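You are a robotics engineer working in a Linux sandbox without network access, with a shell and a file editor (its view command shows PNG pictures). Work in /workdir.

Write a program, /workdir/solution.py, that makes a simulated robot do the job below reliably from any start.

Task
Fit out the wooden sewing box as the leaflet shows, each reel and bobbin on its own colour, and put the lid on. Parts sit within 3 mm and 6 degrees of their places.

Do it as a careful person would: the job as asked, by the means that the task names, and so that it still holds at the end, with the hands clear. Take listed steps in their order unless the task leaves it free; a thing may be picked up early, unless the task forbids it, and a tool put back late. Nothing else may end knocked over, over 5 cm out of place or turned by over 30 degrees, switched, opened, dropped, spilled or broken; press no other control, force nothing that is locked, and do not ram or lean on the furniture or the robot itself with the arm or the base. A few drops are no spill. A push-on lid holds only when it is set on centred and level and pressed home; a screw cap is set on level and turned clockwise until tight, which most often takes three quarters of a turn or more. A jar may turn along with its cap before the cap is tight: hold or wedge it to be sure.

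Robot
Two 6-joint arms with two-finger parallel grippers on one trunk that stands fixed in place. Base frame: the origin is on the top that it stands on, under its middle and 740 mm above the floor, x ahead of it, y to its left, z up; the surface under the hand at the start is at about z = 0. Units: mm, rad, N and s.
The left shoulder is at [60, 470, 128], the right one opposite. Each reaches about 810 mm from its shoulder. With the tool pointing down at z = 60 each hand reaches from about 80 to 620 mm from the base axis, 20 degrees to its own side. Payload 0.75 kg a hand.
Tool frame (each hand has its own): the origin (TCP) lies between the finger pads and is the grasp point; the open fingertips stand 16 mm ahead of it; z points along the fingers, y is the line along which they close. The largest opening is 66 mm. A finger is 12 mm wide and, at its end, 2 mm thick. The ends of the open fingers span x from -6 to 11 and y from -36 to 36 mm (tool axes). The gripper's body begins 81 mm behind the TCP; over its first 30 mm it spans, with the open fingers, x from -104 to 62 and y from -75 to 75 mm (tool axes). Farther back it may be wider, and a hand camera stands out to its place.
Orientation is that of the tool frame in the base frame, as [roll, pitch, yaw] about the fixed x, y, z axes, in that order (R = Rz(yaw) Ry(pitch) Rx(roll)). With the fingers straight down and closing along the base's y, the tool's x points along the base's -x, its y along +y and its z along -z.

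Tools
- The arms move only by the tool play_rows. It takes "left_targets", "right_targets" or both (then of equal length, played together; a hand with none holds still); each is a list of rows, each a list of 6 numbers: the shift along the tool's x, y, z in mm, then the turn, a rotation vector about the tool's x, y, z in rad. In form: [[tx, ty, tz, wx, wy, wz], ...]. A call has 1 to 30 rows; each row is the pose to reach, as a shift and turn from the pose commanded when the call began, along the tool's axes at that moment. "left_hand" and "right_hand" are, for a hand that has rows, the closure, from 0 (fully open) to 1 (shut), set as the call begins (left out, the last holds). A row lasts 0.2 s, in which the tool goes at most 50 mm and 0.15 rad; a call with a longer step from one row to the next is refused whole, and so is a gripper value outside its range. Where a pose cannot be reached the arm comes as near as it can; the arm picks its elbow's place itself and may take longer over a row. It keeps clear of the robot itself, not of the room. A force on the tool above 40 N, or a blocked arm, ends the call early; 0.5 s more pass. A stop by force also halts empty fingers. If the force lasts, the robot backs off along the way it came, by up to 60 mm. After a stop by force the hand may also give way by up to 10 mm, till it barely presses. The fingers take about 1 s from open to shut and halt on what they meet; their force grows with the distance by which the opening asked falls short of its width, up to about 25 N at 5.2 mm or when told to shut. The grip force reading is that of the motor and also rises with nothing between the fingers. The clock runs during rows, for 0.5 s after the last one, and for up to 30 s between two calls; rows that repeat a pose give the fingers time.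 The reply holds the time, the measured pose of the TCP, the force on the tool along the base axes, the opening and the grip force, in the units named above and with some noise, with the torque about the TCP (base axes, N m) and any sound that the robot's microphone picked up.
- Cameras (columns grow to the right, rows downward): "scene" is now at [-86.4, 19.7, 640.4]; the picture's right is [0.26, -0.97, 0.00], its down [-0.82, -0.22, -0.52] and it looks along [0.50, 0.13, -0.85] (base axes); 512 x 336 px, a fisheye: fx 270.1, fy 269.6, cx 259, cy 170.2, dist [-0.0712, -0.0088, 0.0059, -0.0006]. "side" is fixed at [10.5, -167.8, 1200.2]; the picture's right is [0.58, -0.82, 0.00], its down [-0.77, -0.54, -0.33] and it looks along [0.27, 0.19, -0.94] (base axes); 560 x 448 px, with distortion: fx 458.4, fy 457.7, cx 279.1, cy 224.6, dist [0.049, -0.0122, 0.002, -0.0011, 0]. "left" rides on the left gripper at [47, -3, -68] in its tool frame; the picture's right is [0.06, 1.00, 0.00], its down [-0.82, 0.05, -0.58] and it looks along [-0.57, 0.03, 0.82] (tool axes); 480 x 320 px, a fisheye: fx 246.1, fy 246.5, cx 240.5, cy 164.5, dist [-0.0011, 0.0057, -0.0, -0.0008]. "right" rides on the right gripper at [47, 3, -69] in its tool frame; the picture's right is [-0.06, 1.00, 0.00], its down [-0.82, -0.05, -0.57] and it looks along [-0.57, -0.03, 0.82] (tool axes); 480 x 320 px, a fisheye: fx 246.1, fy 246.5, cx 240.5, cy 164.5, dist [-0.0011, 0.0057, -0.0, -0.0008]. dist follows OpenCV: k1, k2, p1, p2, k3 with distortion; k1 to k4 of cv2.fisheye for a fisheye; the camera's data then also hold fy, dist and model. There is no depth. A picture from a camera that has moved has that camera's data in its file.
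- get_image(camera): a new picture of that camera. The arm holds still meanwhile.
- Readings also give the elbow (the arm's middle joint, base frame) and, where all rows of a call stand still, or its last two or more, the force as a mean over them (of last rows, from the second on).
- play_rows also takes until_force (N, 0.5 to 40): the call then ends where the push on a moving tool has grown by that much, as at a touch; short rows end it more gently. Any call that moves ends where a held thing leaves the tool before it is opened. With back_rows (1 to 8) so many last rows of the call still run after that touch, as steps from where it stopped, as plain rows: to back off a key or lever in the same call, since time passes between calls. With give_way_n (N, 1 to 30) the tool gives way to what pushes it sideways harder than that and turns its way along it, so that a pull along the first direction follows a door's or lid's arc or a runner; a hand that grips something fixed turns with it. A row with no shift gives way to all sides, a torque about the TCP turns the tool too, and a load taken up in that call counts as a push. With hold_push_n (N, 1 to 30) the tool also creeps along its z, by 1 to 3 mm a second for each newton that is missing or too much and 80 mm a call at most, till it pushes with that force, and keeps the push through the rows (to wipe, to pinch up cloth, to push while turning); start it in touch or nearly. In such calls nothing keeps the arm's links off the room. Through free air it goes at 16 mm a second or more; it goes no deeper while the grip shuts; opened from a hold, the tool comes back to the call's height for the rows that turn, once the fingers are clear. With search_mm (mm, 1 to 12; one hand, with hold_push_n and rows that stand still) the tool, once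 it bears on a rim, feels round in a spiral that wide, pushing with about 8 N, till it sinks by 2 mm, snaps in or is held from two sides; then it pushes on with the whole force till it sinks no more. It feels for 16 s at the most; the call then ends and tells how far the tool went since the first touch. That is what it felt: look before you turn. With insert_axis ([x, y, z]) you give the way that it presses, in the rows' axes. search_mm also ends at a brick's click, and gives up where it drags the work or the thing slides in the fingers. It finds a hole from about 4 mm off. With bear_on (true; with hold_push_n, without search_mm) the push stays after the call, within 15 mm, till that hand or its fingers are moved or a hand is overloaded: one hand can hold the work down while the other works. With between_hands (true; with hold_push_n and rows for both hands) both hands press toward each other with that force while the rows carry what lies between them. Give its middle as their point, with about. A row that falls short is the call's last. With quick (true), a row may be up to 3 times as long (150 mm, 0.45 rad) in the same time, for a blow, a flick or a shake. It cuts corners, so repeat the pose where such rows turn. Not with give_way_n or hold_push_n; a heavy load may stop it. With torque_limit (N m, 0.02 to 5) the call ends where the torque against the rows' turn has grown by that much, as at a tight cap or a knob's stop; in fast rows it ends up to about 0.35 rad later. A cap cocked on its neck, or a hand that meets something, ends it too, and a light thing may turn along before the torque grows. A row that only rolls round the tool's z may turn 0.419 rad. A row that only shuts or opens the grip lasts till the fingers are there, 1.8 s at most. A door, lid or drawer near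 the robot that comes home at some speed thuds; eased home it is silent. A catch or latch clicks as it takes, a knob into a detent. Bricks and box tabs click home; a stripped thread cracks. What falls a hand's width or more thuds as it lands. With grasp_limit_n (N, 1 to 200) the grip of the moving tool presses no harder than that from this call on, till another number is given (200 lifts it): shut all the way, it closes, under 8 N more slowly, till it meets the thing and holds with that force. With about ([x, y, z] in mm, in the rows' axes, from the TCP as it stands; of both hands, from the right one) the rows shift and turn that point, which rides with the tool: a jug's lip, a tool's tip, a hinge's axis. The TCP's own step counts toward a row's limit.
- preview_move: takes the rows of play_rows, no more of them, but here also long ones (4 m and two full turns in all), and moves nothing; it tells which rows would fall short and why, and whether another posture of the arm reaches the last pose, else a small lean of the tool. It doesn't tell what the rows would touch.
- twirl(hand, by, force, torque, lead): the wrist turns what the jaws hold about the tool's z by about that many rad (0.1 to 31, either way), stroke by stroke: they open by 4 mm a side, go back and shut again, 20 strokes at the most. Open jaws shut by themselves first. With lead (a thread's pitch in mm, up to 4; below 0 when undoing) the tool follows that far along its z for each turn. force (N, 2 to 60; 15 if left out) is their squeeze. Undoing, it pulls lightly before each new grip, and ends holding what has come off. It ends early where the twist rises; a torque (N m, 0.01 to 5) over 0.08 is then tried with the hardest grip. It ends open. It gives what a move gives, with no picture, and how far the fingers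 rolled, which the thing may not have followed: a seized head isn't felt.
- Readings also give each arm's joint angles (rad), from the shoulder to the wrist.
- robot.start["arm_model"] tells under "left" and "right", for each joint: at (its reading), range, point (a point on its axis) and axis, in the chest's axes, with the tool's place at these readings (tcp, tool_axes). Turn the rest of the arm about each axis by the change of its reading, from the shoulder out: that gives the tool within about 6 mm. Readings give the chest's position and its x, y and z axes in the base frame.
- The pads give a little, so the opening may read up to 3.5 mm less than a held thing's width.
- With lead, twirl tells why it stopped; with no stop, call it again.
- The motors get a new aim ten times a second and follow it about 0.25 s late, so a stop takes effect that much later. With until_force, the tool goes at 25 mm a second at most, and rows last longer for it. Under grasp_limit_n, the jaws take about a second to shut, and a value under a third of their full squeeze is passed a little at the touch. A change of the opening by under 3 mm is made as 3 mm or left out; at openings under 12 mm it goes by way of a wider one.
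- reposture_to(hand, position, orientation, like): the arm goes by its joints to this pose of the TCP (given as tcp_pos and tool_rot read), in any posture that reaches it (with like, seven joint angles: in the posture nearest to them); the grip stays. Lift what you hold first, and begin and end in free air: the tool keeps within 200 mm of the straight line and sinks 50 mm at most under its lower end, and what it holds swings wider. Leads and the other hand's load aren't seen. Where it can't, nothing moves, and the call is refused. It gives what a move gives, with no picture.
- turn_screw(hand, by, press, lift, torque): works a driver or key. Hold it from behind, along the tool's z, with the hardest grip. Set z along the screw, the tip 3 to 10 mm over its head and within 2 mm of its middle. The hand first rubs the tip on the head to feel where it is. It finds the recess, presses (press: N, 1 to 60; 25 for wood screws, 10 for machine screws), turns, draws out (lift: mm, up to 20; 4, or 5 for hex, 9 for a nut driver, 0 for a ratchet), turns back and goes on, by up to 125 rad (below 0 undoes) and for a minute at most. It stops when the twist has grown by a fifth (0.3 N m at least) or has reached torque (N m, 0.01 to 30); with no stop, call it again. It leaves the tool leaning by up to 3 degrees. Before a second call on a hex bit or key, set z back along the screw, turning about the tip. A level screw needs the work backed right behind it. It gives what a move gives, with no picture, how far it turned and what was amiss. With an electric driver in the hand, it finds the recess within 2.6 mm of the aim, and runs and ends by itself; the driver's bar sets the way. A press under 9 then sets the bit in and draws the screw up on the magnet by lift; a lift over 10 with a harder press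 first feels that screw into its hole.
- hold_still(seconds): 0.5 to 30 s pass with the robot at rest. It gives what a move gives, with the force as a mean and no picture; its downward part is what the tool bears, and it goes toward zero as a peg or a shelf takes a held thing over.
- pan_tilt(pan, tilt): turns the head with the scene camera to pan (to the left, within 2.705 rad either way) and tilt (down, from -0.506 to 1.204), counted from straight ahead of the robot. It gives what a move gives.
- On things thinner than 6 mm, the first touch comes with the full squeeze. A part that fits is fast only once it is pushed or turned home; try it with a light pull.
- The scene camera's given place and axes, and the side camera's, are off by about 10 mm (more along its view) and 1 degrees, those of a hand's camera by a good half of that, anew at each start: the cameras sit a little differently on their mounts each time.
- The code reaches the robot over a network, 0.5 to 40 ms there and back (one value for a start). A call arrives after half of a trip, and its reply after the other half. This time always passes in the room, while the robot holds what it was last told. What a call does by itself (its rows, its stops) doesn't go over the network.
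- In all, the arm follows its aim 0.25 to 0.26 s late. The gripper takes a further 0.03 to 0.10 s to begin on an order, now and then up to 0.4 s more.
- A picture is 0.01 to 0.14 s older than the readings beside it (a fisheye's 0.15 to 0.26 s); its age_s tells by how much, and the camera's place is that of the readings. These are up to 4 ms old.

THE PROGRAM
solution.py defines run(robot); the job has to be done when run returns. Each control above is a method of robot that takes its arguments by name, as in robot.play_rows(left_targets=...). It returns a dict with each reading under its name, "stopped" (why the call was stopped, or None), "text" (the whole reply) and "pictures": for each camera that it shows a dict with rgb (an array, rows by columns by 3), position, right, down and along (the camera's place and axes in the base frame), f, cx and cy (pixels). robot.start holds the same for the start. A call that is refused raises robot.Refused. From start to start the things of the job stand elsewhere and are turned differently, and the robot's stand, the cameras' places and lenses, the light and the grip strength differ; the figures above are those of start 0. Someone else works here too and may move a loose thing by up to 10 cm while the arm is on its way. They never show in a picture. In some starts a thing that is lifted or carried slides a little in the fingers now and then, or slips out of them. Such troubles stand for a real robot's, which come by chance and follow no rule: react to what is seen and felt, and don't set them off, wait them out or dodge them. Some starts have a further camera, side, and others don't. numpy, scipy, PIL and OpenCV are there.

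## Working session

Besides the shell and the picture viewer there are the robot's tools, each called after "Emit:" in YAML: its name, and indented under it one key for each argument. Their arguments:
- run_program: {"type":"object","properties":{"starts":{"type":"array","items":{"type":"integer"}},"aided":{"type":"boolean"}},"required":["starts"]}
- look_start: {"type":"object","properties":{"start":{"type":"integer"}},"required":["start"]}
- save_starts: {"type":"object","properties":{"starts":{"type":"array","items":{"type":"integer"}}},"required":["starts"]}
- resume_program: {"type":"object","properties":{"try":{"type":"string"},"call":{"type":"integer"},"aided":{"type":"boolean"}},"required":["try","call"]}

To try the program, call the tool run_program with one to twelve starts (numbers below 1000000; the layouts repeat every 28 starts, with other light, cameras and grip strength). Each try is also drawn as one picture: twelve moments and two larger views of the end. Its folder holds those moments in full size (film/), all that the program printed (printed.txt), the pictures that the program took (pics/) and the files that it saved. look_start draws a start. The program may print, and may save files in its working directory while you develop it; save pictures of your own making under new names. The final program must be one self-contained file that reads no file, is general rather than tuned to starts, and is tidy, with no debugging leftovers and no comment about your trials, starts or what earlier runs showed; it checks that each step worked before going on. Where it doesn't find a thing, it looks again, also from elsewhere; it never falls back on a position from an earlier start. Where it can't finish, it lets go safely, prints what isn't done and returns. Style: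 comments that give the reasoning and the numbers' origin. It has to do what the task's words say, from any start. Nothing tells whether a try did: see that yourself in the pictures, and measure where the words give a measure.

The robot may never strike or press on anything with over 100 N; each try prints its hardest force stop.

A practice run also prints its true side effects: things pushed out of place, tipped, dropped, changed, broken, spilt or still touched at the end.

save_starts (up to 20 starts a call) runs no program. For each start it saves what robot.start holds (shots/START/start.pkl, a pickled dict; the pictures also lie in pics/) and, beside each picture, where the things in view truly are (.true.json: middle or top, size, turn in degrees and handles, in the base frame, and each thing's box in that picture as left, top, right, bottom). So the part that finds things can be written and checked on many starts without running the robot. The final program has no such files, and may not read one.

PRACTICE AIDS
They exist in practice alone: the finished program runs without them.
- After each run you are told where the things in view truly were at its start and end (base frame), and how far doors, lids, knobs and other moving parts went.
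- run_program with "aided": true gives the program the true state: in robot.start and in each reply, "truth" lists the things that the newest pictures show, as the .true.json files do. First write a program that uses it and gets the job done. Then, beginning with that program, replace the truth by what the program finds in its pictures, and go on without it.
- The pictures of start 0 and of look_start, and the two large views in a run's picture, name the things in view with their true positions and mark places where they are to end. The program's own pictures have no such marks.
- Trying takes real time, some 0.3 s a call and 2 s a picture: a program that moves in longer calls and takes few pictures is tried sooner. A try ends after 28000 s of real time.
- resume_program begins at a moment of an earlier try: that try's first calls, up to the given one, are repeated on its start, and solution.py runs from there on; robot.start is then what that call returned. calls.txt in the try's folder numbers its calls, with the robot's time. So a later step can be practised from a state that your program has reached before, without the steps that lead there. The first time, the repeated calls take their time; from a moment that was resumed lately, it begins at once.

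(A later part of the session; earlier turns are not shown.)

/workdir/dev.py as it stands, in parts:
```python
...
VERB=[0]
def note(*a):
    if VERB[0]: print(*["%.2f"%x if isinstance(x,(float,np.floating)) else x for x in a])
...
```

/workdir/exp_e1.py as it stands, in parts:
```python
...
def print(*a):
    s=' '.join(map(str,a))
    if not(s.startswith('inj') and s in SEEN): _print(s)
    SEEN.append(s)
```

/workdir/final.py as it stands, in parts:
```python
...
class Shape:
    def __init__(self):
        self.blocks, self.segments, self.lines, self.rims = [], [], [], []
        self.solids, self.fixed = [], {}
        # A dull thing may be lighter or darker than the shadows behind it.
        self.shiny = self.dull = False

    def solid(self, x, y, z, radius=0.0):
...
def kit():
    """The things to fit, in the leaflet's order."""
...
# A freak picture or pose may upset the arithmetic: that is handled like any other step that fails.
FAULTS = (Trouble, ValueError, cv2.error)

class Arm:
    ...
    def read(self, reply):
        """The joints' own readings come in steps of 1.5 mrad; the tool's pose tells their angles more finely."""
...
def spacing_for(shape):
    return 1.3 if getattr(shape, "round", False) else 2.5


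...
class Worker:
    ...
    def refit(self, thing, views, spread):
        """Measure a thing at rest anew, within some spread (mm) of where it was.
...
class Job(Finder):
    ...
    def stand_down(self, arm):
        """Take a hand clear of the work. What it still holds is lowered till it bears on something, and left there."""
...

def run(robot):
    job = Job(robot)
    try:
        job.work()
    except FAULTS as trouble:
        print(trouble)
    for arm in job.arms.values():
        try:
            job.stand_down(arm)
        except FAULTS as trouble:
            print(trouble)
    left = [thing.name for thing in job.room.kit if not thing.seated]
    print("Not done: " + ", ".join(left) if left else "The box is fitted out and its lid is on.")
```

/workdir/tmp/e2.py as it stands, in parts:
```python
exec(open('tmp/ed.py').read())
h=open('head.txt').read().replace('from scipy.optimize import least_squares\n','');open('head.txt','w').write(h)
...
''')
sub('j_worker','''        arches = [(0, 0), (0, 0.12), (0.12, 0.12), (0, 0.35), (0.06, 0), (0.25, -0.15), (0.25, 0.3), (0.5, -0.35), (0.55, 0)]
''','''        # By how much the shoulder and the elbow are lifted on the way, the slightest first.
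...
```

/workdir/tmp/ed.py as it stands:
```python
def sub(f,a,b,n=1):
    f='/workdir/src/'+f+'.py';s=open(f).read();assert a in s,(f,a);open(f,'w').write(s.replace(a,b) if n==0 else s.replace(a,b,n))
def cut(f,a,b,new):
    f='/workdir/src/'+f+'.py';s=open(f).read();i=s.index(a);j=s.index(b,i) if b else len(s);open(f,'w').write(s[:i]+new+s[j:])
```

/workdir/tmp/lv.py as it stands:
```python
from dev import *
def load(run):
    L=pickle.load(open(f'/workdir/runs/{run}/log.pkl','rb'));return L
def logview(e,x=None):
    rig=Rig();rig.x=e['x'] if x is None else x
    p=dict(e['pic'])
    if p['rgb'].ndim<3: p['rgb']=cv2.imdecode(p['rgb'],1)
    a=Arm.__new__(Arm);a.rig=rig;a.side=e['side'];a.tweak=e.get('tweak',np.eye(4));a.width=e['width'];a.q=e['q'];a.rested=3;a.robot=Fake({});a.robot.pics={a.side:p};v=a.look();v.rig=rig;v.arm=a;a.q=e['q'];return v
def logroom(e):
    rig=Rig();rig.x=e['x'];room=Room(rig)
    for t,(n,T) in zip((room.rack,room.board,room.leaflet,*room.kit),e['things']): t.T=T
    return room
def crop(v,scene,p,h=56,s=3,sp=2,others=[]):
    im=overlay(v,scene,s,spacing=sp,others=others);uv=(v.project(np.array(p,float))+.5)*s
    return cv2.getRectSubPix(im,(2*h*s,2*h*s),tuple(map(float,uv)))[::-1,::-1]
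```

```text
truly, at the start (base frame, mm): wooden sewing box middle [286.0, -12.0, 34.0], turned -87.0 degrees; long divider middle [327.0, -264.0, 30.0], turned -8.0 degrees; short divider middle [332.0, -233.0, 30.0], turned -8.0 degrees; short divider middle [336.0, -201.0, 30.0], turned -8.0 degrees; red cotton reel middle [208.0, 469.0, 22.0], turned 5.0 degrees; red plastic bobbin middle [354.0, 215.0, 21.0], turned -90.0 degrees; blue cotton reel middle [109.0, 115.0, 22.0], turned -70.0 degrees; blue plastic bobbin middle [354.0, 395.0, 21.0], turned -90.0 degrees; green cotton reel middle [604.0, 291.0, 22.0], turned 30.0 degrees; green plastic bobbin middle [354.0, 335.0, 21.0], turned -90.0 degrees; yellow cotton reel middle [490.0, 356.0, 22.0], turned -84.0 degrees; yellow plastic bobbin middle [354.0, 275.0, 21.0], turned -90.0 degrees; pincushion middle [57.0, 198.0, 18.0], turned -68.0 degrees; round tape measure middle [272.0, 184.0, 19.0], turned 103.0 degrees; silver thimble middle [382.0, 153.0, 9.0], turned -29.0 degrees; needle case middle [181.0, 374.0, 25.0], turned -39.0 degrees
truly, at the end (base frame, mm): wooden sewing box middle [286.0, -12.0, 34.0], turned -87.0 degrees; long divider middle [327.0, -263.0, 101.0], turned -8.0 degrees; short divider middle [332.0, -232.0, 30.0], turned -8.0 degrees; short divider middle [336.0, -201.0, 30.0], turned -8.0 degrees; red cotton reel middle [208.0, 469.0, 22.0], turned 5.0 degrees; red plastic bobbin middle [354.0, 215.0, 21.0], turned -90.0 degrees; blue cotton reel middle [109.0, 115.0, 22.0], turned -70.0 degrees; blue plastic bobbin middle [354.0, 395.0, 21.0], turned -90.0 degrees; green cotton reel middle [604.0, 291.0, 22.0], turned 30.0 degrees; green plastic bobbin middle [354.0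, 335.0, 21.0], turned -90.0 degrees; yellow cotton reel middle [490.0, 356.0, 22.0], turned -84.0 degrees; yellow plastic bobbin middle [354.0, 275.0, 21.0], turned -90.0 degrees; pincushion middle [57.0, 198.0, 18.0], turned -68.0 degrees; round tape measure middle [272.0, 184.0, 19.0], turned 103.0 degrees; silver thimble middle [382.0, 153.0, 9.0], turned -29.0 degrees; needle case middle [181.0, 374.0, 25.0], turned -39.0 degrees
cpu 28 pictures 32
Traceback (most recent call last):
  File "solution.py", line 2870, in run
    try: (globals().get('run2') or _run)(robot)
         ~~~~~~~~~~~~~~~~~~~~~~~~~~~~~~~^^^^^^^
  File "solution.py", line 2820, in run
    job.work()
    ~~~~~~~~^^
  File "solution.py", line 2803, in work
    if self.fit_all(parts[:3]) and self.fit_all(parts):
       ~~~~~~~~~~~~^^^^^^^^^^^
  File "solution.py", line 2787, in fit_all
    if not self.fit_in(thing) and not thing.shape.round:
           ~~~~~~~~~~~^^^^^^^
  File "solution.py", line 2767, in fit_in
    arm = self.holder() or self.take(thing)
                           ~~~~~~~~~^^^^^^^
  File "solution.py", line 2453, in take
    self.lift(arm)
    ~~~~~~~~~^^^^^
  File "solution.py", line 2468, in lift
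    if not racked or inward > 5 * DEG or self.stands(rack, view):
                                         ~~~~~~~~~~~^^^^^^^^^^^^
  File "solution.py", line 1805, in stands
    fits = [self.fit(thing, [view], thing.T, prior, (6, 4, 2), begin)
            ~~~~~~~~^^^^^^^^^^^^^^^^^^^^^^^^^^^^^^^^^^^^^^^^^^^^^^^^^
  File "solution.py", line 1752, in fit
    bare = shape.flat and guess[2, 3] < 4
           ^^^^^^^^^^
AttributeError: 'Shape' object has no attribute 'flat'

start 144: the program crashed; ended at 116 s after 66 calls; force stops 0; side effects: divider long is still touched; picture: runs/040_start144/film.png
truly, at the start (base frame, mm): wooden sewing box middle [278.0, 44.0, 34.0], turned -95.0 degrees; long divider middle [274.0, -207.0, 30.0], turned -5.0 degrees; short divider middle [277.0, -175.0, 30.0], turned -5.0 degrees; short divider middle [279.0, -143.0, 30.0], turned -5.0 degrees; red cotton reel middle [115.0, 329.0, 22.0], turned -142.0 degrees; red plastic bobbin middle [304.0, 265.0, 21.0], turned -90.0 degrees; blue cotton reel middle [371.0, 232.0, 30.0], turned 73.0 degrees; blue plastic bobbin middle [304.0, 445.0, 21.0], turned -90.0 degrees; green cotton reel middle [195.0, 427.0, 30.0], turned 60.0 degrees; green plastic bobbin middle [304.0, 385.0, 21.0], turned -90.0 degrees; yellow cotton reel middle [291.0, 579.0, 22.0], turned 10.0 degrees; yellow plastic bobbin middle [304.0, 325.0, 21.0], turned -90.0 degrees; pincushion middle [500.0, 316.0, 18.0], turned 139.0 degrees; round tape measure middle [507.0, 483.0, 11.0], turned -140.0 degrees; silver thimble middle [483.0, 410.0, 11.0], turned -72.0 degrees; needle case middle [250.0, 296.0, 33.0], turned -147.0 degrees
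truly, at the end (base frame, mm): wooden sewing box middle [278.0, 44.0, 34.0], turned -95.0 degrees; long divider middle [274.0, -206.0, 104.0], turned -5.0 degrees; short divider middle [276.0, -175.0, 30.0], turned -5.0 degrees; short divider middle [279.0, -143.0, 30.0], turned -5.0 degrees; red cotton reel middle [115.0, 329.0, 22.0], turned -142.0 degrees; red plastic bobbin middle [304.0, 265.0, 21.0], turned -90.0 degrees; blue cotton reel middle [371.0, 232.0, 30.0], turned 73.0 degrees; blue plastic bobbin middle [304.0, 445.0, 21.0], turned -90.0 degrees; green cotton reel middle [195.0, 427.0, 30.0], turned 60.0 degrees; green plastic bobbin middle [304.0, 385.0, 21.0], turned -90.0 degrees; yellow cotton reel middle [291.0, 579.0, 22.0], turned 10.0 degrees; yellow plastic bobbin middle [304.0, 325.0, 21.0], turned -90.0 degrees; pincushion middle [500.0, 316.0, 18.0], turned 139.0 degrees; round tape measure middle [507.0, 483.0, 11.0], turned -140.0 degrees; silver thimble middle [483.0, 410.0, 11.0], turned -72.0 degrees; needle case middle [250.0, 296.0, 33.0], turned -147.0 degrees
cpu 22 pictures 21
Traceback (most recent call last):
  File "solution.py", line 2870, in run
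    try: (globals().get('run2') or _run)(robot)
         ~~~~~~~~~~~~~~~~~~~~~~~~~~~~~~~^^^^^^^
  File "solution.py", line 2820, in run
    job.work()
    ~~~~~~~~^^
  File "solution.py", line 2803, in work
    if self.fit_all(parts[:3]) and self.fit_all(parts):
       ~~~~~~~~~~~~^^^^^^^^^^^
  File "solution.py", line 2787, in fit_all
    if not self.fit_in(thing) and not thing.shape.round:
           ~~~~~~~~~~~^^^^^^^
  File "solution.py", line 2767, in fit_in
    arm = self.holder() or self.take(thing)
                           ~~~~~~~~~^^^^^^^
  File "solution.py", line 2453, in take
    self.lift(arm)
    ~~~~~~~~~^^^^^
  File "solution.py", line 2468, in lift
    if not racked or inward > 5 * DEG or self.stands(rack, view):
                                         ~~~~~~~~~~~^^^^^^^^^^^^
  File "solution.py", line 1805, in stands
    fits = [self.fit(thing, [view], thing.T, prior, (6, 4, 2), begin)
            ~~~~~~~~^^^^^^^^^^^^^^^^^^^^^^^^^^^^^^^^^^^^^^^^^^^^^^^^^
  File "solution.py", line 1752, in fit
    bare = shape.flat and guess[2, 3] < 4
           ^^^^^^^^^^
AttributeError: 'Shape' object has no attribute 'flat'

start 145: the program crashed; ended at 199 s after 101 calls; force stops 0; side effects: divider long is still touched; picture: runs/040_start145/film.png
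truly, at the start (base frame, mm): wooden sewing box middle [272.0, 1.0, 34.0], turned -92.0 degrees; long divider middle [358.0, -277.0, 30.0], turned -4.0 degrees; short divider middle [360.0, -245.0, 30.0], turned -4.0 degrees; short divider middle [362.0, -213.0, 30.0], turned -4.0 degrees; red cotton reel middle [257.0, 378.0, 30.0], turned 80.0 degrees; red plastic bobbin middle [304.0, 215.0, 21.0], turned -90.0 degrees; blue cotton reel middle [166.0, 380.0, 14.0], turned -85.0 degrees; blue plastic bobbin middle [304.0, 395.0, 21.0], turned -90.0 degrees; green cotton reel middle [68.0, 127.0, 22.0], turned -22.0 degrees; green plastic bobbin middle [304.0, 335.0, 21.0], turned -90.0 degrees; yellow cotton reel middle [420.0, 100.0, 22.0], turned -133.0 degrees; yellow plastic bobbin middle [304.0, 275.0, 21.0], turned -90.0 degrees; pincushion middle [524.0, 360.0, 18.0], turned 108.0 degrees; round tape measure middle [357.0, 462.0, 11.0], turned 52.0 degrees; silver thimble middle [448.0, 294.0, 11.0], turned -7.0 degrees; needle case middle [216.0, 330.0, 33.0], turned -32.0 degrees
truly, at the end (base frame, mm): wooden sewing box middle [272.0, 1.0, 34.0], turned -92.0 degrees; long divider middle [358.0, -275.0, 103.0], turned -4.0 degrees; short divider middle [359.0, -246.0, 30.0], turned -4.0 degrees; short divider middle [361.0, -214.0, 30.0], turned -4.0 degrees; red cotton reel middle [257.0, 378.0, 30.0], turned 80.0 degrees; red plastic bobbin middle [304.0, 215.0, 21.0], turned -90.0 degrees; blue cotton reel middle [166.0, 380.0, 14.0], turned -85.0 degrees; blue plastic bobbin middle [304.0, 395.0, 21.0], turned -90.0 degrees; green cotton reel middle [68.0, 127.0, 22.0], turned -22.0 degrees; green plastic bobbin middle [304.0, 335.0, 21.0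], turned -90.0 degrees; yellow cotton reel middle [420.0, 100.0, 22.0], turned -133.0 degrees; yellow plastic bobbin middle [304.0, 275.0, 21.0], turned -90.0 degrees; pincushion middle [524.0, 360.0, 18.0], turned 108.0 degrees; round tape measure middle [357.0, 462.0, 11.0], turned 52.0 degrees; silver thimble middle [448.0, 294.0, 11.0], turned -7.0 degrees; needle case middle [216.0, 330.0, 33.0], turned -32.0 degrees
cpu 30 pictures 33
Traceback (most recent call last):
  File "solution.py", line 2870, in run
    try: (globals().get('run2') or _run)(robot)
         ~~~~~~~~~~~~~~~~~~~~~~~~~~~~~~~^^^^^^^
  File "solution.py", line 2820, in run
    job.work()
    ~~~~~~~~^^
  File "solution.py", line 2803, in work
    if self.fit_all(parts[:3]) and self.fit_all(parts):
       ~~~~~~~~~~~~^^^^^^^^^^^
  File "solution.py", line 2787, in fit_all
    if not self.fit_in(thing) and not thing.shape.round:
           ~~~~~~~~~~~^^^^^^^
  File "solution.py", line 2767, in fit_in
    arm = self.holder() or self.take(thing)
                           ~~~~~~~~~^^^^^^^
  File "solution.py", line 2453, in take
    self.lift(arm)
    ~~~~~~~~~^^^^^
  File "solution.py", line 2468, in lift
    if not racked or inward > 5 * DEG or self.stands(rack, view):
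                                         ~~~~~~~~~~~^^^^^^^^^^^^
  File "solution.py", line 1805, in stands
    fits = [self.fit(thing, [view], thing.T, prior, (6, 4, 2), begin)
            ~~~~~~~~^^^^^^^^^^^^^^^^^^^^^^^^^^^^^^^^^^^^^^^^^^^^^^^^^
  File "solution.py", line 1752, in fit
    bare = shape.flat and guess[2, 3] < 4
           ^^^^^^^^^^
AttributeError: 'Shape' object has no attribute 'flat'

start 146: the program crashed; ended at 137 s after 74 calls; force stops 0; side effects: divider long is still touched; picture: runs/040_start146/film.png
truly, at the start (base frame, mm): wooden sewing box middle [262.0, -10.0, 34.0], turned -91.0 degrees; long divider middle [320.0, -301.0, 30.0], turned 6.0 degrees; short divider middle [316.0, -269.0, 30.0], turned 6.0 degrees; short divider middle [313.0, -237.0, 30.0], turned 6.0 degrees; red cotton reel middle [163.0, 310.0, 30.0], turned -154.0 degrees; red plastic bobbin middle [268.0, 217.0, 21.0], turned -93.0 degrees; blue cotton reel middle [488.0, 296.0, 22.0], turned -144.0 degrees; blue plastic bobbin middle [278.0, 397.0, 21.0], turned -93.0 degrees; green cotton reel middle [240.0, 167.0, 25.0], turned -173.0 degrees; green plastic bobbin middle [275.0, 337.0, 21.0], turned -93.0 degrees; yellow cotton reel middle [415.0, 309.0, 22.0], turned -149.0 degrees; yellow plastic bobbin middle [272.0, 277.0, 21.0], turned -93.0 degrees; pincushion middle [348.0, 531.0, 18.0], turned -160.0 degrees; round tape measure middle [198.0, 526.0, 11.0], turned -127.0 degrees; silver thimble middle [528.0, 402.0, 11.0], turned 45.0 degrees; needle case middle [201.0, 421.0, 33.0], turned 122.0 degrees
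truly, at the end (base frame, mm): wooden sewing box middle [262.0, -10.0, 34.0], turned -91.0 degrees; long divider middle [320.0, -300.0, 104.0], turned 7.0 degrees; short divider middle [315.0, -270.0, 30.0], turned 7.0 degrees; short divider middle [312.0, -238.0, 30.0], turned 7.0 degrees; red cotton reel middle [163.0, 310.0, 30.0], turned -154.0 degrees; red plastic bobbin middle [268.0, 217.0, 21.0], turned -93.0 degrees; blue cotton reel middle [488.0, 296.0, 22.0], turned -144.0 degrees; blue plastic bobbin middle [278.0, 397.0, 21.0], turned -93.0 degrees; green cotton reel middle [240.0, 167.0, 25.0], turned -173.0 degrees; green plastic bobbin middle [275.0, 337.0, 21.0], turned -93.0 degrees; yellow cotton reel middle [415.0, 309.0, 22.0], turned -149.0 degrees; yellow plastic bobbin middle [272.0, 277.0, 21.0], turned -93.0 degrees; pincushion middle [348.0, 531.0, 18.0], turned -160.0 degrees; round tape measure middle [198.0, 526.0, 11.0], turned -127.0 degrees; silver thimble middle [528.0, 402.0, 11.0], turned 45.0 degrees; needle case middle [201.0, 421.0, 33.0], turned 122.0 degrees
cpu 25 pictures 24
Traceback (most recent call last):
  File "solution.py", line 2870, in run
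    try: (globals().get('run2') or _run)(robot)
         ~~~~~~~~~~~~~~~~~~~~~~~~~~~~~~~^^^^^^^
  File "solution.py", line 2820, in run
    job.work()
    ~~~~~~~~^^
  File "solution.py", line 2803, in work
    if self.fit_all(parts[:3]) and self.fit_all(parts):
       ~~~~~~~~~~~~^^^^^^^^^^^
  File "solution.py", line 2787, in fit_all
    if not self.fit_in(thing) and not thing.shape.round:
           ~~~~~~~~~~~^^^^^^^
  File "solution.py", line 2767, in fit_in
    arm = self.holder() or self.take(thing)
                           ~~~~~~~~~^^^^^^^
  File "solution.py", line 2453, in take
    self.lift(arm)
    ~~~~~~~~~^^^^^
  File "solution.py", line 2468, in lift
    if not racked or inward > 5 * DEG or self.stands(rack, view):
                                         ~~~~~~~~~~~^^^^^^^^^^^^
  File "solution.py", line 1805, in stands
    fits = [self.fit(thing, [view], thing.T, prior, (6, 4, 2), begin)
            ~~~~~~~~^^^^^^^^^^^^^^^^^^^^^^^^^^^^^^^^^^^^^^^^^^^^^^^^^
  File "solution.py", line 1752, in fit
    bare = shape.flat and guess[2, 3] < 4
           ^^^^^^^^^^
AttributeError: 'Shape' object has no attribute 'flat'

start 147: the program crashed; ended at 116 s after 64 calls; force stops 0; side effects: divider long is still touched; picture: runs/040_start147/film.png
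truly, at the start (base frame, mm): wooden sewing box middle [192.0, -8.0, 34.0], turned -84.0 degrees; long divider middle [416.0, -251.0, 30.0], turned -4.0 degrees; short divider middle [419.0, -219.0, 30.0], turned -4.0 degrees; short divider middle [421.0, -187.0, 30.0], turned -4.0 degrees; red cotton reel middle [145.0, 175.0, 22.0], turned -58.0 degrees; red plastic bobbin middle [359.0, 208.0, 21.0], turned -90.0 degrees; blue cotton reel middle [329.0, 441.0, 22.0], turned -29.0 degrees; blue plastic bobbin middle [357.0, 388.0, 21.0], turned -90.0 degrees; green cotton reel middle [144.0, 327.0, 22.0], turned -166.0 degrees; green plastic bobbin middle [358.0, 328.0, 21.0], turned -90.0 degrees; yellow cotton reel middle [436.0, 14.0, 22.0], turned 79.0 degrees; yellow plastic bobbin middle [358.0, 268.0, 21.0], turned -90.0 degrees; pincushion middle [527.0, 354.0, 18.0], turned -169.0 degrees; round tape measure middle [286.0, 212.0, 19.0], turned -90.0 degrees; silver thimble middle [456.0, 62.0, 11.0], turned -109.0 degrees; needle case middle [212.0, 299.0, 9.0], turned -84.0 degrees
truly, at the end (base frame, mm): wooden sewing box middle [192.0, -8.0, 34.0], turned -84.0 degrees; long divider middle [417.0, -247.0, 103.0], turned -4.0 degrees; short divider middle [419.0, -217.0, 30.0], turned -4.0 degrees; short divider middle [421.0, -185.0, 30.0], turned -4.0 degrees; red cotton reel middle [145.0, 175.0, 22.0], turned -58.0 degrees; red plastic bobbin middle [359.0, 208.0, 21.0], turned -90.0 degrees; blue cotton reel middle [329.0, 441.0, 22.0], turned -29.0 degrees; blue plastic bobbin middle [357.0, 388.0, 21.0], turned -90.0 degrees; green cotton reel middle [144.0, 327.0, 22.0], turned -166.0 degrees; green plastic bobbin middle [358.0, 328.0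, 21.0], turned -90.0 degrees; yellow cotton reel middle [436.0, 14.0, 22.0], turned 79.0 degrees; yellow plastic bobbin middle [358.0, 268.0, 21.0], turned -90.0 degrees; pincushion middle [527.0, 354.0, 18.0], turned -169.0 degrees; round tape measure middle [286.0, 212.0, 19.0], turned -90.0 degrees; silver thimble middle [456.0, 62.0, 11.0], turned -109.0 degrees; needle case middle [212.0, 299.0, 9.0], turned -84.0 degrees
cpu 21 pictures 19
Traceback (most recent call last):
  File "solution.py", line 2870, in run
    try: (globals().get('run2') or _run)(robot)
         ~~~~~~~~~~~~~~~~~~~~~~~~~~~~~~~^^^^^^^
  File "solution.py", line 2820, in run
    job.work()
    ~~~~~~~~^^
  File "solution.py", line 2803, in work
    if self.fit_all(parts[:3]) and self.fit_all(parts):
       ~~~~~~~~~~~~^^^^^^^^^^^
  File "solution.py", line 2787, in fit_all
    if not self.fit_in(thing) and not thing.shape.round:
           ~~~~~~~~~~~^^^^^^^
  File "solution.py", line 2767, in fit_in
    arm = self.holder() or self.take(thing)
                           ~~~~~~~~~^^^^^^^
  File "solution.py", line 2453, in take
    self.lift(arm)
    ~~~~~~~~~^^^^^
  File "solution.py", line 2468, in lift
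    if not racked or inward > 5 * DEG or self.stands(rack, view):
                                         ~~~~~~~~~~~^^^^^^^^^^^^
  File "solution.py", line 1805, in stands
    fits = [self.fit(thing, [view], thing.T, prior, (6, 4, 2), begin)
            ~~~~~~~~^^^^^^^^^^^^^^^^^^^^^^^^^^^^^^^^^^^^^^^^^^^^^^^^^
  File "solution.py", line 1752, in fit
    bare = shape.flat and guess[2, 3] < 4
           ^^^^^^^^^^
AttributeError: 'Shape' object has no attribute 'flat'

start 148: the program crashed; ended at 101 s after 58 calls; force stops 0; side effects: divider long is still touched; picture: runs/040_start148/film.png
truly, at the start (base frame, mm): wooden sewing box middle [229.0, 61.0, 34.0], turned 170.0 degrees; long divider middle [330.0, -205.0, 30.0], turned -12.0 degrees; short divider middle [336.0, -173.0, 30.0], turned -12.0 degrees; short divider middle [343.0, -142.0, 30.0], turned -12.0 degrees; red cotton reel middle [429.0, -24.0, 22.0], turned -79.0 degrees; red plastic bobbin middle [354.0, 265.0, 21.0], turned -90.0 degrees; blue cotton reel middle [577.0, 361.0, 22.0], turned -70.0 degrees; blue plastic bobbin middle [354.0, 445.0, 21.0], turned -90.0 degrees; green cotton reel middle [518.0, 453.0, 22.0], turned -104.0 degrees; green plastic bobbin middle [354.0, 385.0, 21.0], turned -90.0 degrees; yellow cotton reel middle [445.0, 446.0, 30.0], turned -56.0 degrees; yellow plastic bobbin middle [354.0, 325.0, 21.0], turned -90.0 degrees; pincushion middle [273.0, 479.0, 26.0], turned 14.0 degrees; round tape measure middle [258.0, 255.0, 19.0], turned 41.0 degrees; silver thimble middle [167.0, 274.0, 11.0], turned 107.0 degrees; needle case middle [453.0, 106.0, 25.0], turned 26.0 degrees
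truly, at the end (base frame, mm): wooden sewing box middle [229.0, 61.0, 34.0], turned 170.0 degrees; long divider middle [330.0, -203.0, 103.0], turned -12.0 degrees; short divider middle [336.0, -173.0, 30.0], turned -11.0 degrees; short divider middle [342.0, -142.0, 30.0], turned -11.0 degrees; red cotton reel middle [429.0, -24.0, 22.0], turned -79.0 degrees; red plastic bobbin middle [354.0, 265.0, 21.0], turned -90.0 degrees; blue cotton reel middle [577.0, 361.0, 22.0], turned -70.0 degrees; blue plastic bobbin middle [354.0, 445.0, 21.0], turned -90.0 degrees; green cotton reel middle [518.0, 453.0, 22.0], turned -104.0 degrees; green plastic bobbin middle [354.0, 385.0, 21.0], turned -90.0 degrees; yellow cotton reel middle [445.0, 446.0, 30.0], turned -56.0 degrees; yellow plastic bobbin middle [354.0, 325.0, 21.0], turned -90.0 degrees; pincushion middle [273.0, 479.0, 26.0], turned 14.0 degrees; round tape measure middle [258.0, 255.0, 19.0], turned 41.0 degrees; silver thimble middle [167.0, 274.0, 11.0], turned 107.0 degrees; needle case middle [453.0, 106.0, 25.0], turned 26.0 degrees
cpu 20 pictures 18
Traceback (most recent call last):
  File "solution.py", line 2870, in run
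    try: (globals().get('run2') or _run)(robot)
         ~~~~~~~~~~~~~~~~~~~~~~~~~~~~~~~^^^^^^^
  File "solution.py", line 2820, in run
    job.work()
    ~~~~~~~~^^
  File "solution.py", line 2803, in work
    if self.fit_all(parts[:3]) and self.fit_all(parts):
       ~~~~~~~~~~~~^^^^^^^^^^^
  File "solution.py", line 2787, in fit_all
    if not self.fit_in(thing) and not thing.shape.round:
           ~~~~~~~~~~~^^^^^^^
  File "solution.py", line 2767, in fit_in
    arm = self.holder() or self.take(thing)
                           ~~~~~~~~~^^^^^^^
  File "solution.py", line 2453, in take
    self.lift(arm)
    ~~~~~~~~~^^^^^
  File "solution.py", line 2468, in lift
    if not racked or inward > 5 * DEG or self.stands(rack, view):
                                         ~~~~~~~~~~~^^^^^^^^^^^^
  File "solution.py", line 1805, in stands
    fits = [self.fit(thing, [view], thing.T, prior, (6, 4, 2), begin)
            ~~~~~~~~^^^^^^^^^^^^^^^^^^^^^^^^^^^^^^^^^^^^^^^^^^^^^^^^^
  File "solution.py", line 1752, in fit
    bare = shape.flat and guess[2, 3] < 4
           ^^^^^^^^^^
AttributeError: 'Shape' object has no attribute 'flat'

start 149: the program crashed; ended at 129 s after 71 calls; force stops 0; side effects: divider long is still touched; picture: runs/040_start149/film.png
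truly, at the start (base frame, mm): wooden sewing box middle [241.0, 6.0, 34.0], turned 32.0 degrees; long divider middle [230.0, -263.0, 30.0], turned -12.0 degrees; short divider middle [237.0, -231.0, 30.0], turned -12.0 degrees; short divider middle [243.0, -200.0, 30.0], turned -12.0 degrees; red cotton reel middle [444.0, 360.0, 22.0], turned -31.0 degrees; red plastic bobbin middle [304.0, 215.0, 21.0], turned -90.0 degrees; blue cotton reel middle [128.0, 265.0, 22.0], turned 119.0 degrees; blue plastic bobbin middle [304.0, 395.0, 21.0], turned -90.0 degrees; green cotton reel middle [289.0, 544.0, 22.0], turned -10.0 degrees; green plastic bobbin middle [304.0, 335.0, 21.0], turned -90.0 degrees; yellow cotton reel middle [478.0, 260.0, 22.0], turned -167.0 degrees; yellow plastic bobbin middle [304.0, 275.0, 21.0], turned -90.0 degrees; pincushion middle [224.0, 408.0, 26.0], turned -147.0 degrees; round tape measure middle [198.0, 219.0, 19.0], turned -113.0 degrees; silver thimble middle [390.0, 319.0, 19.0], turned -170.0 degrees; needle case middle [339.0, 525.0, 25.0], turned -2.0 degrees
truly, at the end (base frame, mm): wooden sewing box middle [241.0, 6.0, 34.0], turned 32.0 degrees; long divider middle [229.0, -262.0, 103.0], turned -12.0 degrees; short divider middle [237.0, -232.0, 30.0], turned -12.0 degrees; short divider middle [244.0, -201.0, 30.0], turned -12.0 degrees; red cotton reel middle [444.0, 360.0, 22.0], turned -31.0 degrees; red plastic bobbin middle [304.0, 215.0, 21.0], turned -90.0 degrees; blue cotton reel middle [128.0, 265.0, 22.0], turned 119.0 degrees; blue plastic bobbin middle [304.0, 395.0, 21.0], turned -90.0 degrees; green cotton reel middle [289.0, 544.0, 22.0], turned -10.0 degrees; green plastic bobbin middle [304.0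, 335.0, 21.0], turned -90.0 degrees; yellow cotton reel middle [478.0, 260.0, 22.0], turned -167.0 degrees; yellow plastic bobbin middle [304.0, 275.0, 21.0], turned -90.0 degrees; pincushion middle [224.0, 408.0, 26.0], turned -147.0 degrees; round tape measure middle [198.0, 219.0, 19.0], turned -113.0 degrees; silver thimble middle [390.0, 319.0, 19.0], turned -170.0 degrees; needle case middle [339.0, 525.0, 25.0], turned -2.0 degrees
cpu 27 pictures 23
Traceback (most recent call last):
  File "solution.py", line 2870, in run
    try: (globals().get('run2') or _run)(robot)
         ~~~~~~~~~~~~~~~~~~~~~~~~~~~~~~~^^^^^^^
  File "solution.py", line 2820, in run
    job.work()
    ~~~~~~~~^^
  File "solution.py", line 2803, in work
    if self.fit_all(parts[:3]) and self.fit_all(parts):
       ~~~~~~~~~~~~^^^^^^^^^^^
  File "solution.py", line 2787, in fit_all
    if not self.fit_in(thing) and not thing.shape.round:
           ~~~~~~~~~~~^^^^^^^
  File "solution.py", line 2767, in fit_in
    arm = self.holder() or self.take(thing)
                           ~~~~~~~~~^^^^^^^
  File "solution.py", line 2453, in take
    self.lift(arm)
    ~~~~~~~~~^^^^^
  File "solution.py", line 2468, in lift
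    if not racked or inward > 5 * DEG or self.stands(rack, view):
                                         ~~~~~~~~~~~^^^^^^^^^^^^
  File "solution.py", line 1805, in stands
    fits = [self.fit(thing, [view], thing.T, prior, (6, 4, 2), begin)
            ~~~~~~~~^^^^^^^^^^^^^^^^^^^^^^^^^^^^^^^^^^^^^^^^^^^^^^^^^
  File "solution.py", line 1752, in fit
    bare = shape.flat and guess[2, 3] < 4
           ^^^^^^^^^^
AttributeError: 'Shape' object has no attribute 'flat'

start 150: the program crashed; ended at 131 s after 74 calls; force stops 0; side effects: divider long is still touched; picture: runs/040_start150/film.png
truly, at the start (base frame, mm): wooden sewing box middle [320.0, -33.0, 34.0], turned -172.0 degrees; long divider middle [332.0, -251.0, 30.0], turned -6.0 degrees; short divider middle [335.0, -219.0, 30.0], turned -6.0 degrees; short divider middle [338.0, -187.0, 30.0], turned -6.0 degrees; red cotton reel middle [430.0, 492.0, 22.0], turned 23.0 degrees; red plastic bobbin middle [354.0, 215.0, 21.0], turned -90.0 degrees; blue cotton reel middle [116.0, 103.0, 22.0], turned -158.0 degrees; blue plastic bobbin middle [354.0, 395.0, 21.0], turned -90.0 degrees; green cotton reel middle [346.0, 148.0, 14.0], turned 177.0 degrees; green plastic bobbin middle [354.0, 335.0, 21.0], turned -90.0 degrees; yellow cotton reel middle [456.0, 131.0, 22.0], turned -66.0 degrees; yellow plastic bobbin middle [354.0, 275.0, 21.0], turned -90.0 degrees; pincushion middle [118.0, 219.0, 18.0], turned 105.0 degrees; round tape measure middle [236.0, 411.0, 18.0], turned -129.0 degrees; silver thimble middle [252.0, 262.0, 19.0], turned 93.0 degrees; needle case middle [208.0, 338.0, 9.0], turned -89.0 degrees
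truly, at the end (base frame, mm): wooden sewing box middle [320.0, -33.0, 34.0], turned -172.0 degrees; long divider middle [333.0, -249.0, 103.0], turned -6.0 degrees; short divider middle [335.0, -219.0, 30.0], turned -6.0 degrees; short divider middle [339.0, -187.0, 30.0], turned -6.0 degrees; red cotton reel middle [430.0, 492.0, 22.0], turned 23.0 degrees; red plastic bobbin middle [354.0, 215.0, 21.0], turned -90.0 degrees; blue cotton reel middle [116.0, 103.0, 22.0], turned -158.0 degrees; blue plastic bobbin middle [354.0, 395.0, 21.0], turned -90.0 degrees; green cotton reel middle [346.0, 148.0, 14.0], turned 177.0 degrees; green plastic bobbin middle [354.0, 335.0, 21.0], turned -90.0 degrees; yellow cotton reel middle [456.0, 131.0, 22.0], turned -66.0 degrees; yellow plastic bobbin middle [354.0, 275.0, 21.0], turned -90.0 degrees; pincushion middle [118.0, 219.0, 18.0], turned 105.0 degrees; round tape measure middle [236.0, 411.0, 18.0], turned -129.0 degrees; silver thimble middle [252.0, 262.0, 19.0], turned 93.0 degrees; needle case middle [208.0, 338.0, 9.0], turned -89.0 degrees
cpu 25 pictures 25
Traceback (most recent call last):
  File "solution.py", line 2870, in run
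    try: (globals().get('run2') or _run)(robot)
         ~~~~~~~~~~~~~~~~~~~~~~~~~~~~~~~^^^^^^^
  File "solution.py", line 2820, in run
    job.work()
    ~~~~~~~~^^
  File "solution.py", line 2803, in work
    if self.fit_all(parts[:3]) and self.fit_all(parts):
       ~~~~~~~~~~~~^^^^^^^^^^^
  File "solution.py", line 2787, in fit_all
    if not self.fit_in(thing) and not thing.shape.round:
           ~~~~~~~~~~~^^^^^^^
  File "solution.py", line 2767, in fit_in
    arm = self.holder() or self.take(thing)
                           ~~~~~~~~~^^^^^^^
  File "solution.py", line 2453, in take
    self.lift(arm)
    ~~~~~~~~~^^^^^
  File "solution.py", line 2468, in lift
    if not racked or inward > 5 * DEG or self.stands(rack, view):
                                         ~~~~~~~~~~~^^^^^^^^^^^^
  File "solution.py", line 1805, in stands
    fits = [self.fit(thing, [view], thing.T, prior, (6, 4, 2), begin)
            ~~~~~~~~^^^^^^^^^^^^^^^^^^^^^^^^^^^^^^^^^^^^^^^^^^^^^^^^^
  File "solution.py", line 1752, in fit
    bare = shape.flat and guess[2, 3] < 4
           ^^^^^^^^^^
AttributeError: 'Shape' object has no attribute 'flat'

start 151: the program crashed; ended at 91 s after 55 calls; force stops 0; side effects: divider long is still touched; picture: runs/040_start151/film.png
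truly, at the start (base frame, mm): wooden sewing box middle [206.0, 35.0, 34.0], turned 93.0 degrees; long divider middle [364.0, -207.0, 30.0], turned 0.0 degrees; short divider middle [364.0, -175.0, 30.0], turned 0.0 degrees; short divider middle [364.0, -143.0, 30.0], turned 0.0 degrees; red cotton reel middle [433.0, 276.0, 30.0], turned 174.0 degrees; red plastic bobbin middle [354.0, 265.0, 21.0], turned -90.0 degrees; blue cotton reel middle [230.0, 550.0, 22.0], turned -35.0 degrees; blue plastic bobbin middle [354.0, 445.0, 21.0], turned -90.0 degrees; green cotton reel middle [387.0, 113.0, 22.0], turned 150.0 degrees; green plastic bobbin middle [354.0, 385.0, 21.0], turned -90.0 degrees; yellow cotton reel middle [414.0, 521.0, 14.0], turned 176.0 degrees; yellow plastic bobbin middle [354.0, 325.0, 21.0], turned -90.0 degrees; pincushion middle [571.0, 372.0, 18.0], turned -89.0 degrees; round tape measure middle [430.0, -30.0, 11.0], turned -165.0 degrees; silver thimble middle [486.0, 208.0, 11.0], turned 167.0 degrees; needle case middle [144.0, 319.0, 25.0], turned 125.0 degrees
truly, at the end (base frame, mm): wooden sewing box middle [206.0, 35.0, 34.0], turned 93.0 degrees; long divider middle [363.0, -208.0, 102.0], turned -1.0 degrees; short divider middle [363.0, -176.0, 30.0], turned 0.0 degrees; short divider middle [364.0, -144.0, 30.0], turned 0.0 degrees; red cotton reel middle [433.0, 276.0, 30.0], turned 174.0 degrees; red plastic bobbin middle [354.0, 265.0, 21.0], turned -90.0 degrees; blue cotton reel middle [230.0, 550.0, 22.0], turned -35.0 degrees; blue plastic bobbin middle [354.0, 445.0, 21.0], turned -90.0 degrees; green cotton reel middle [387.0, 113.0, 22.0], turned 150.0 degrees; green plastic bobbin middle [354.0, 385.0,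 21.0], turned -90.0 degrees; yellow cotton reel middle [414.0, 521.0, 14.0], turned 176.0 degrees; yellow plastic bobbin middle [354.0, 325.0, 21.0], turned -90.0 degrees; pincushion middle [571.0, 372.0, 18.0], turned -89.0 degrees; round tape measure middle [430.0, -30.0, 11.0], turned -165.0 degrees; silver thimble middle [486.0, 208.0, 11.0], turned 167.0 degrees; needle case middle [144.0, 319.0, 25.0], turned 125.0 degrees
cpu 20 pictures 15
Traceback (most recent call last):
  File "solution.py", line 2870, in run
    try: (globals().get('run2') or _run)(robot)
         ~~~~~~~~~~~~~~~~~~~~~~~~~~~~~~~^^^^^^^
  File "solution.py", line 2820, in run
    job.work()
    ~~~~~~~~^^
  File "solution.py", line 2803, in work
    if self.fit_all(parts[:3]) and self.fit_all(parts):
       ~~~~~~~~~~~~^^^^^^^^^^^
  File "solution.py", line 2787, in fit_all
    if not self.fit_in(thing) and not thing.shape.round:
           ~~~~~~~~~~~^^^^^^^
  File "solution.py", line 2767, in fit_in
    arm = self.holder() or self.take(thing)
                           ~~~~~~~~~^^^^^^^
  File "solution.py", line 2453, in take
    self.lift(arm)
    ~~~~~~~~~^^^^^
  File "solution.py", line 2468, in lift
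    if not racked or inward > 5 * DEG or self.stands(rack, view):
                                         ~~~~~~~~~~~^^^^^^^^^^^^
  File "solution.py", line 1805, in stands
    fits = [self.fit(thing, [view], thing.T, prior, (6, 4, 2), begin)
            ~~~~~~~~^^^^^^^^^^^^^^^^^^^^^^^^^^^^^^^^^^^^^^^^^^^^^^^^^
  File "solution.py", line 1752, in fit
    bare = shape.flat and guess[2, 3] < 4
           ^^^^^^^^^^
AttributeError: 'Shape' object has no attribute 'flat'
```

```bash
cd /workdir; cat > tmp/e3.py <<'E'
exec(open('tmp/ed.py').read())
sub('b_shape','''        # A dull thing may be lighter or darker than the shadows behind it.
        self.shiny = self.dull = False
''','''        # A dull thing may be lighter or darker than the shadows behind it.
        self.round = self.flat = self.shiny = self.dull = False
''')
sub('j_worker','getattr(shape, "round", False)','shape.round')
sub('f_arm','FAULTS = (Trouble, ValueError, cv2.error)','FAULTS = (Trouble, ValueError, IndexError, cv2.error)')
cut('l_job','def run(robot):',None,'''def run(robot):
    job = Job(robot)
    # Whatever has ended a stage, the hands still have to be taken clear.
    for stage in (job.work, lambda: job.stand_down(job.arms["left"]), lambda: job.stand_down(job.arms["right"])):
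        try:
            stage()
        except Exception as trouble:
            note("FATAL", __import__("traceback").format_exc())
            print("Stopped:", trouble)
    left = [thing.name for thing in job.room.kit if not thing.seated]
    print("Not done: " + ", ".join(left) if left else "The box is fitted out and its lid is on.")
''')
E
./py tmp/e3.py; ./mkfinal 2>&1 | tail -2; python tmp/lint.py; ./build; rm -rf tmp/src_040; cp -r src tmp/src_040; rm -rf runs/040_*
cat > tmp/u4.py <<'E'
exec(open('tmp/lv.py').read())
L=load('039_start115')['log']
for i in (76,81,86):
    e=L[i];v=logview(e);v.others=[];w=Worker.__new__(Worker);w.room=logroom(e);w.rig=w.room.rig;t=w.room.kit[2];VERB[0]=1
    print(w.refit(t,[v],7))
E
./py tmp/u4.py
```

```text
2801 final.py
0
unused def run

refit short divider 87 1.00 [2.1  1.57 0.07]
True
refit short divider 87 1.00 [0.55 0.44 0.38]
True
refit short divider 87 1.00 [ 0.1  0.2 -0. ]
True
```

Emit:
run_program:
  starts: [152]
  aided: true

```text
start 152: the program ran to its end; ended at 1060 s after 1118 calls; force stops 0; side effects: none; picture: runs/041_start152/film.png
truly, at the start (base frame, mm): wooden sewing box middle [378.0, 55.0, 34.0], turned -80.0 degrees; long divider middle [252.0, -209.0, 30.0], turned 2.0 degrees; short divider middle [251.0, -177.0, 30.0], turned 2.0 degrees; short divider middle [250.0, -145.0, 30.0], turned 2.0 degrees; red cotton reel middle [136.0, 296.0, 22.0], turned -18.0 degrees; red plastic bobbin middle [354.0, 265.0, 21.0], turned -90.0 degrees; blue cotton reel middle [477.0, 286.0, 22.0], turned -166.0 degrees; blue plastic bobbin middle [354.0, 445.0, 21.0], turned -90.0 degrees; green cotton reel middle [312.0, 388.0, 30.0], turned -17.0 degrees; green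 plastic bobbin middle [354.0, 385.0, 21.0], turned -90.0 degrees; yellow cotton reel middle [568.0, 481.0, 22.0], turned 117.0 degrees; yellow plastic bobbin middle [354.0, 325.0, 21.0], turned -90.0 degrees; pincushion middle [518.0, 360.0, 18.0], turned 150.0 degrees; round tape measure middle [135.0, 171.0, 11.0], turned 57.0 degrees; silver thimble middle [229.0, 25.0, 11.0], turned 106.0 degrees; needle case middle [203.0, 486.0, 25.0], turned -54.0 degrees
truly, at the end (base frame, mm): wooden sewing box middle [378.0, 55.0, 34.0], turned -80.0 degrees; long divider middle [378.0, 55.0, 32.0], turned -80.0 degrees; short divider middle [386.0, 12.0, 32.0], turned -170.0 degrees; short divider middle [371.0, 98.0, 32.0], turned 10.0 degrees; red cotton reel middle [403.0, 169.0, 32.0], turned -66.0 degrees; red plastic bobbin middle [437.0, 84.0, 44.0], turned 156.0 degrees; blue cotton reel middle [440.0, -44.0, 32.0], turned 157.0 degrees; blue plastic bobbin middle [406.0, 40.0, 44.0], turned 25.0 degrees; green cotton reel middle [433.0, -4.0, 32.0], turned -76.0 degrees; green plastic bobbin middle [399.0, 77.0, 44.0], turned -158.0 degrees; yellow cotton reel middle [409.0, 129.0, 32.0], turned 38.0 degrees; yellow plastic bobbin middle [444.0, 47.0, 44.0], turned -83.0 degrees; pincushion middle [319.0, 132.0, 28.0], turned 98.0 degrees; round tape measure middle [349.0, -40.0, 21.0], turned 88.0 degrees; silver thimble middle [332.0, 67.0, 41.0], turned 147.0 degrees; needle case middle [338.0, 28.0, 35.0], turned 33.0 degrees
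The box is fitted out and its lid is on.
cpu 77 pictures 204
```

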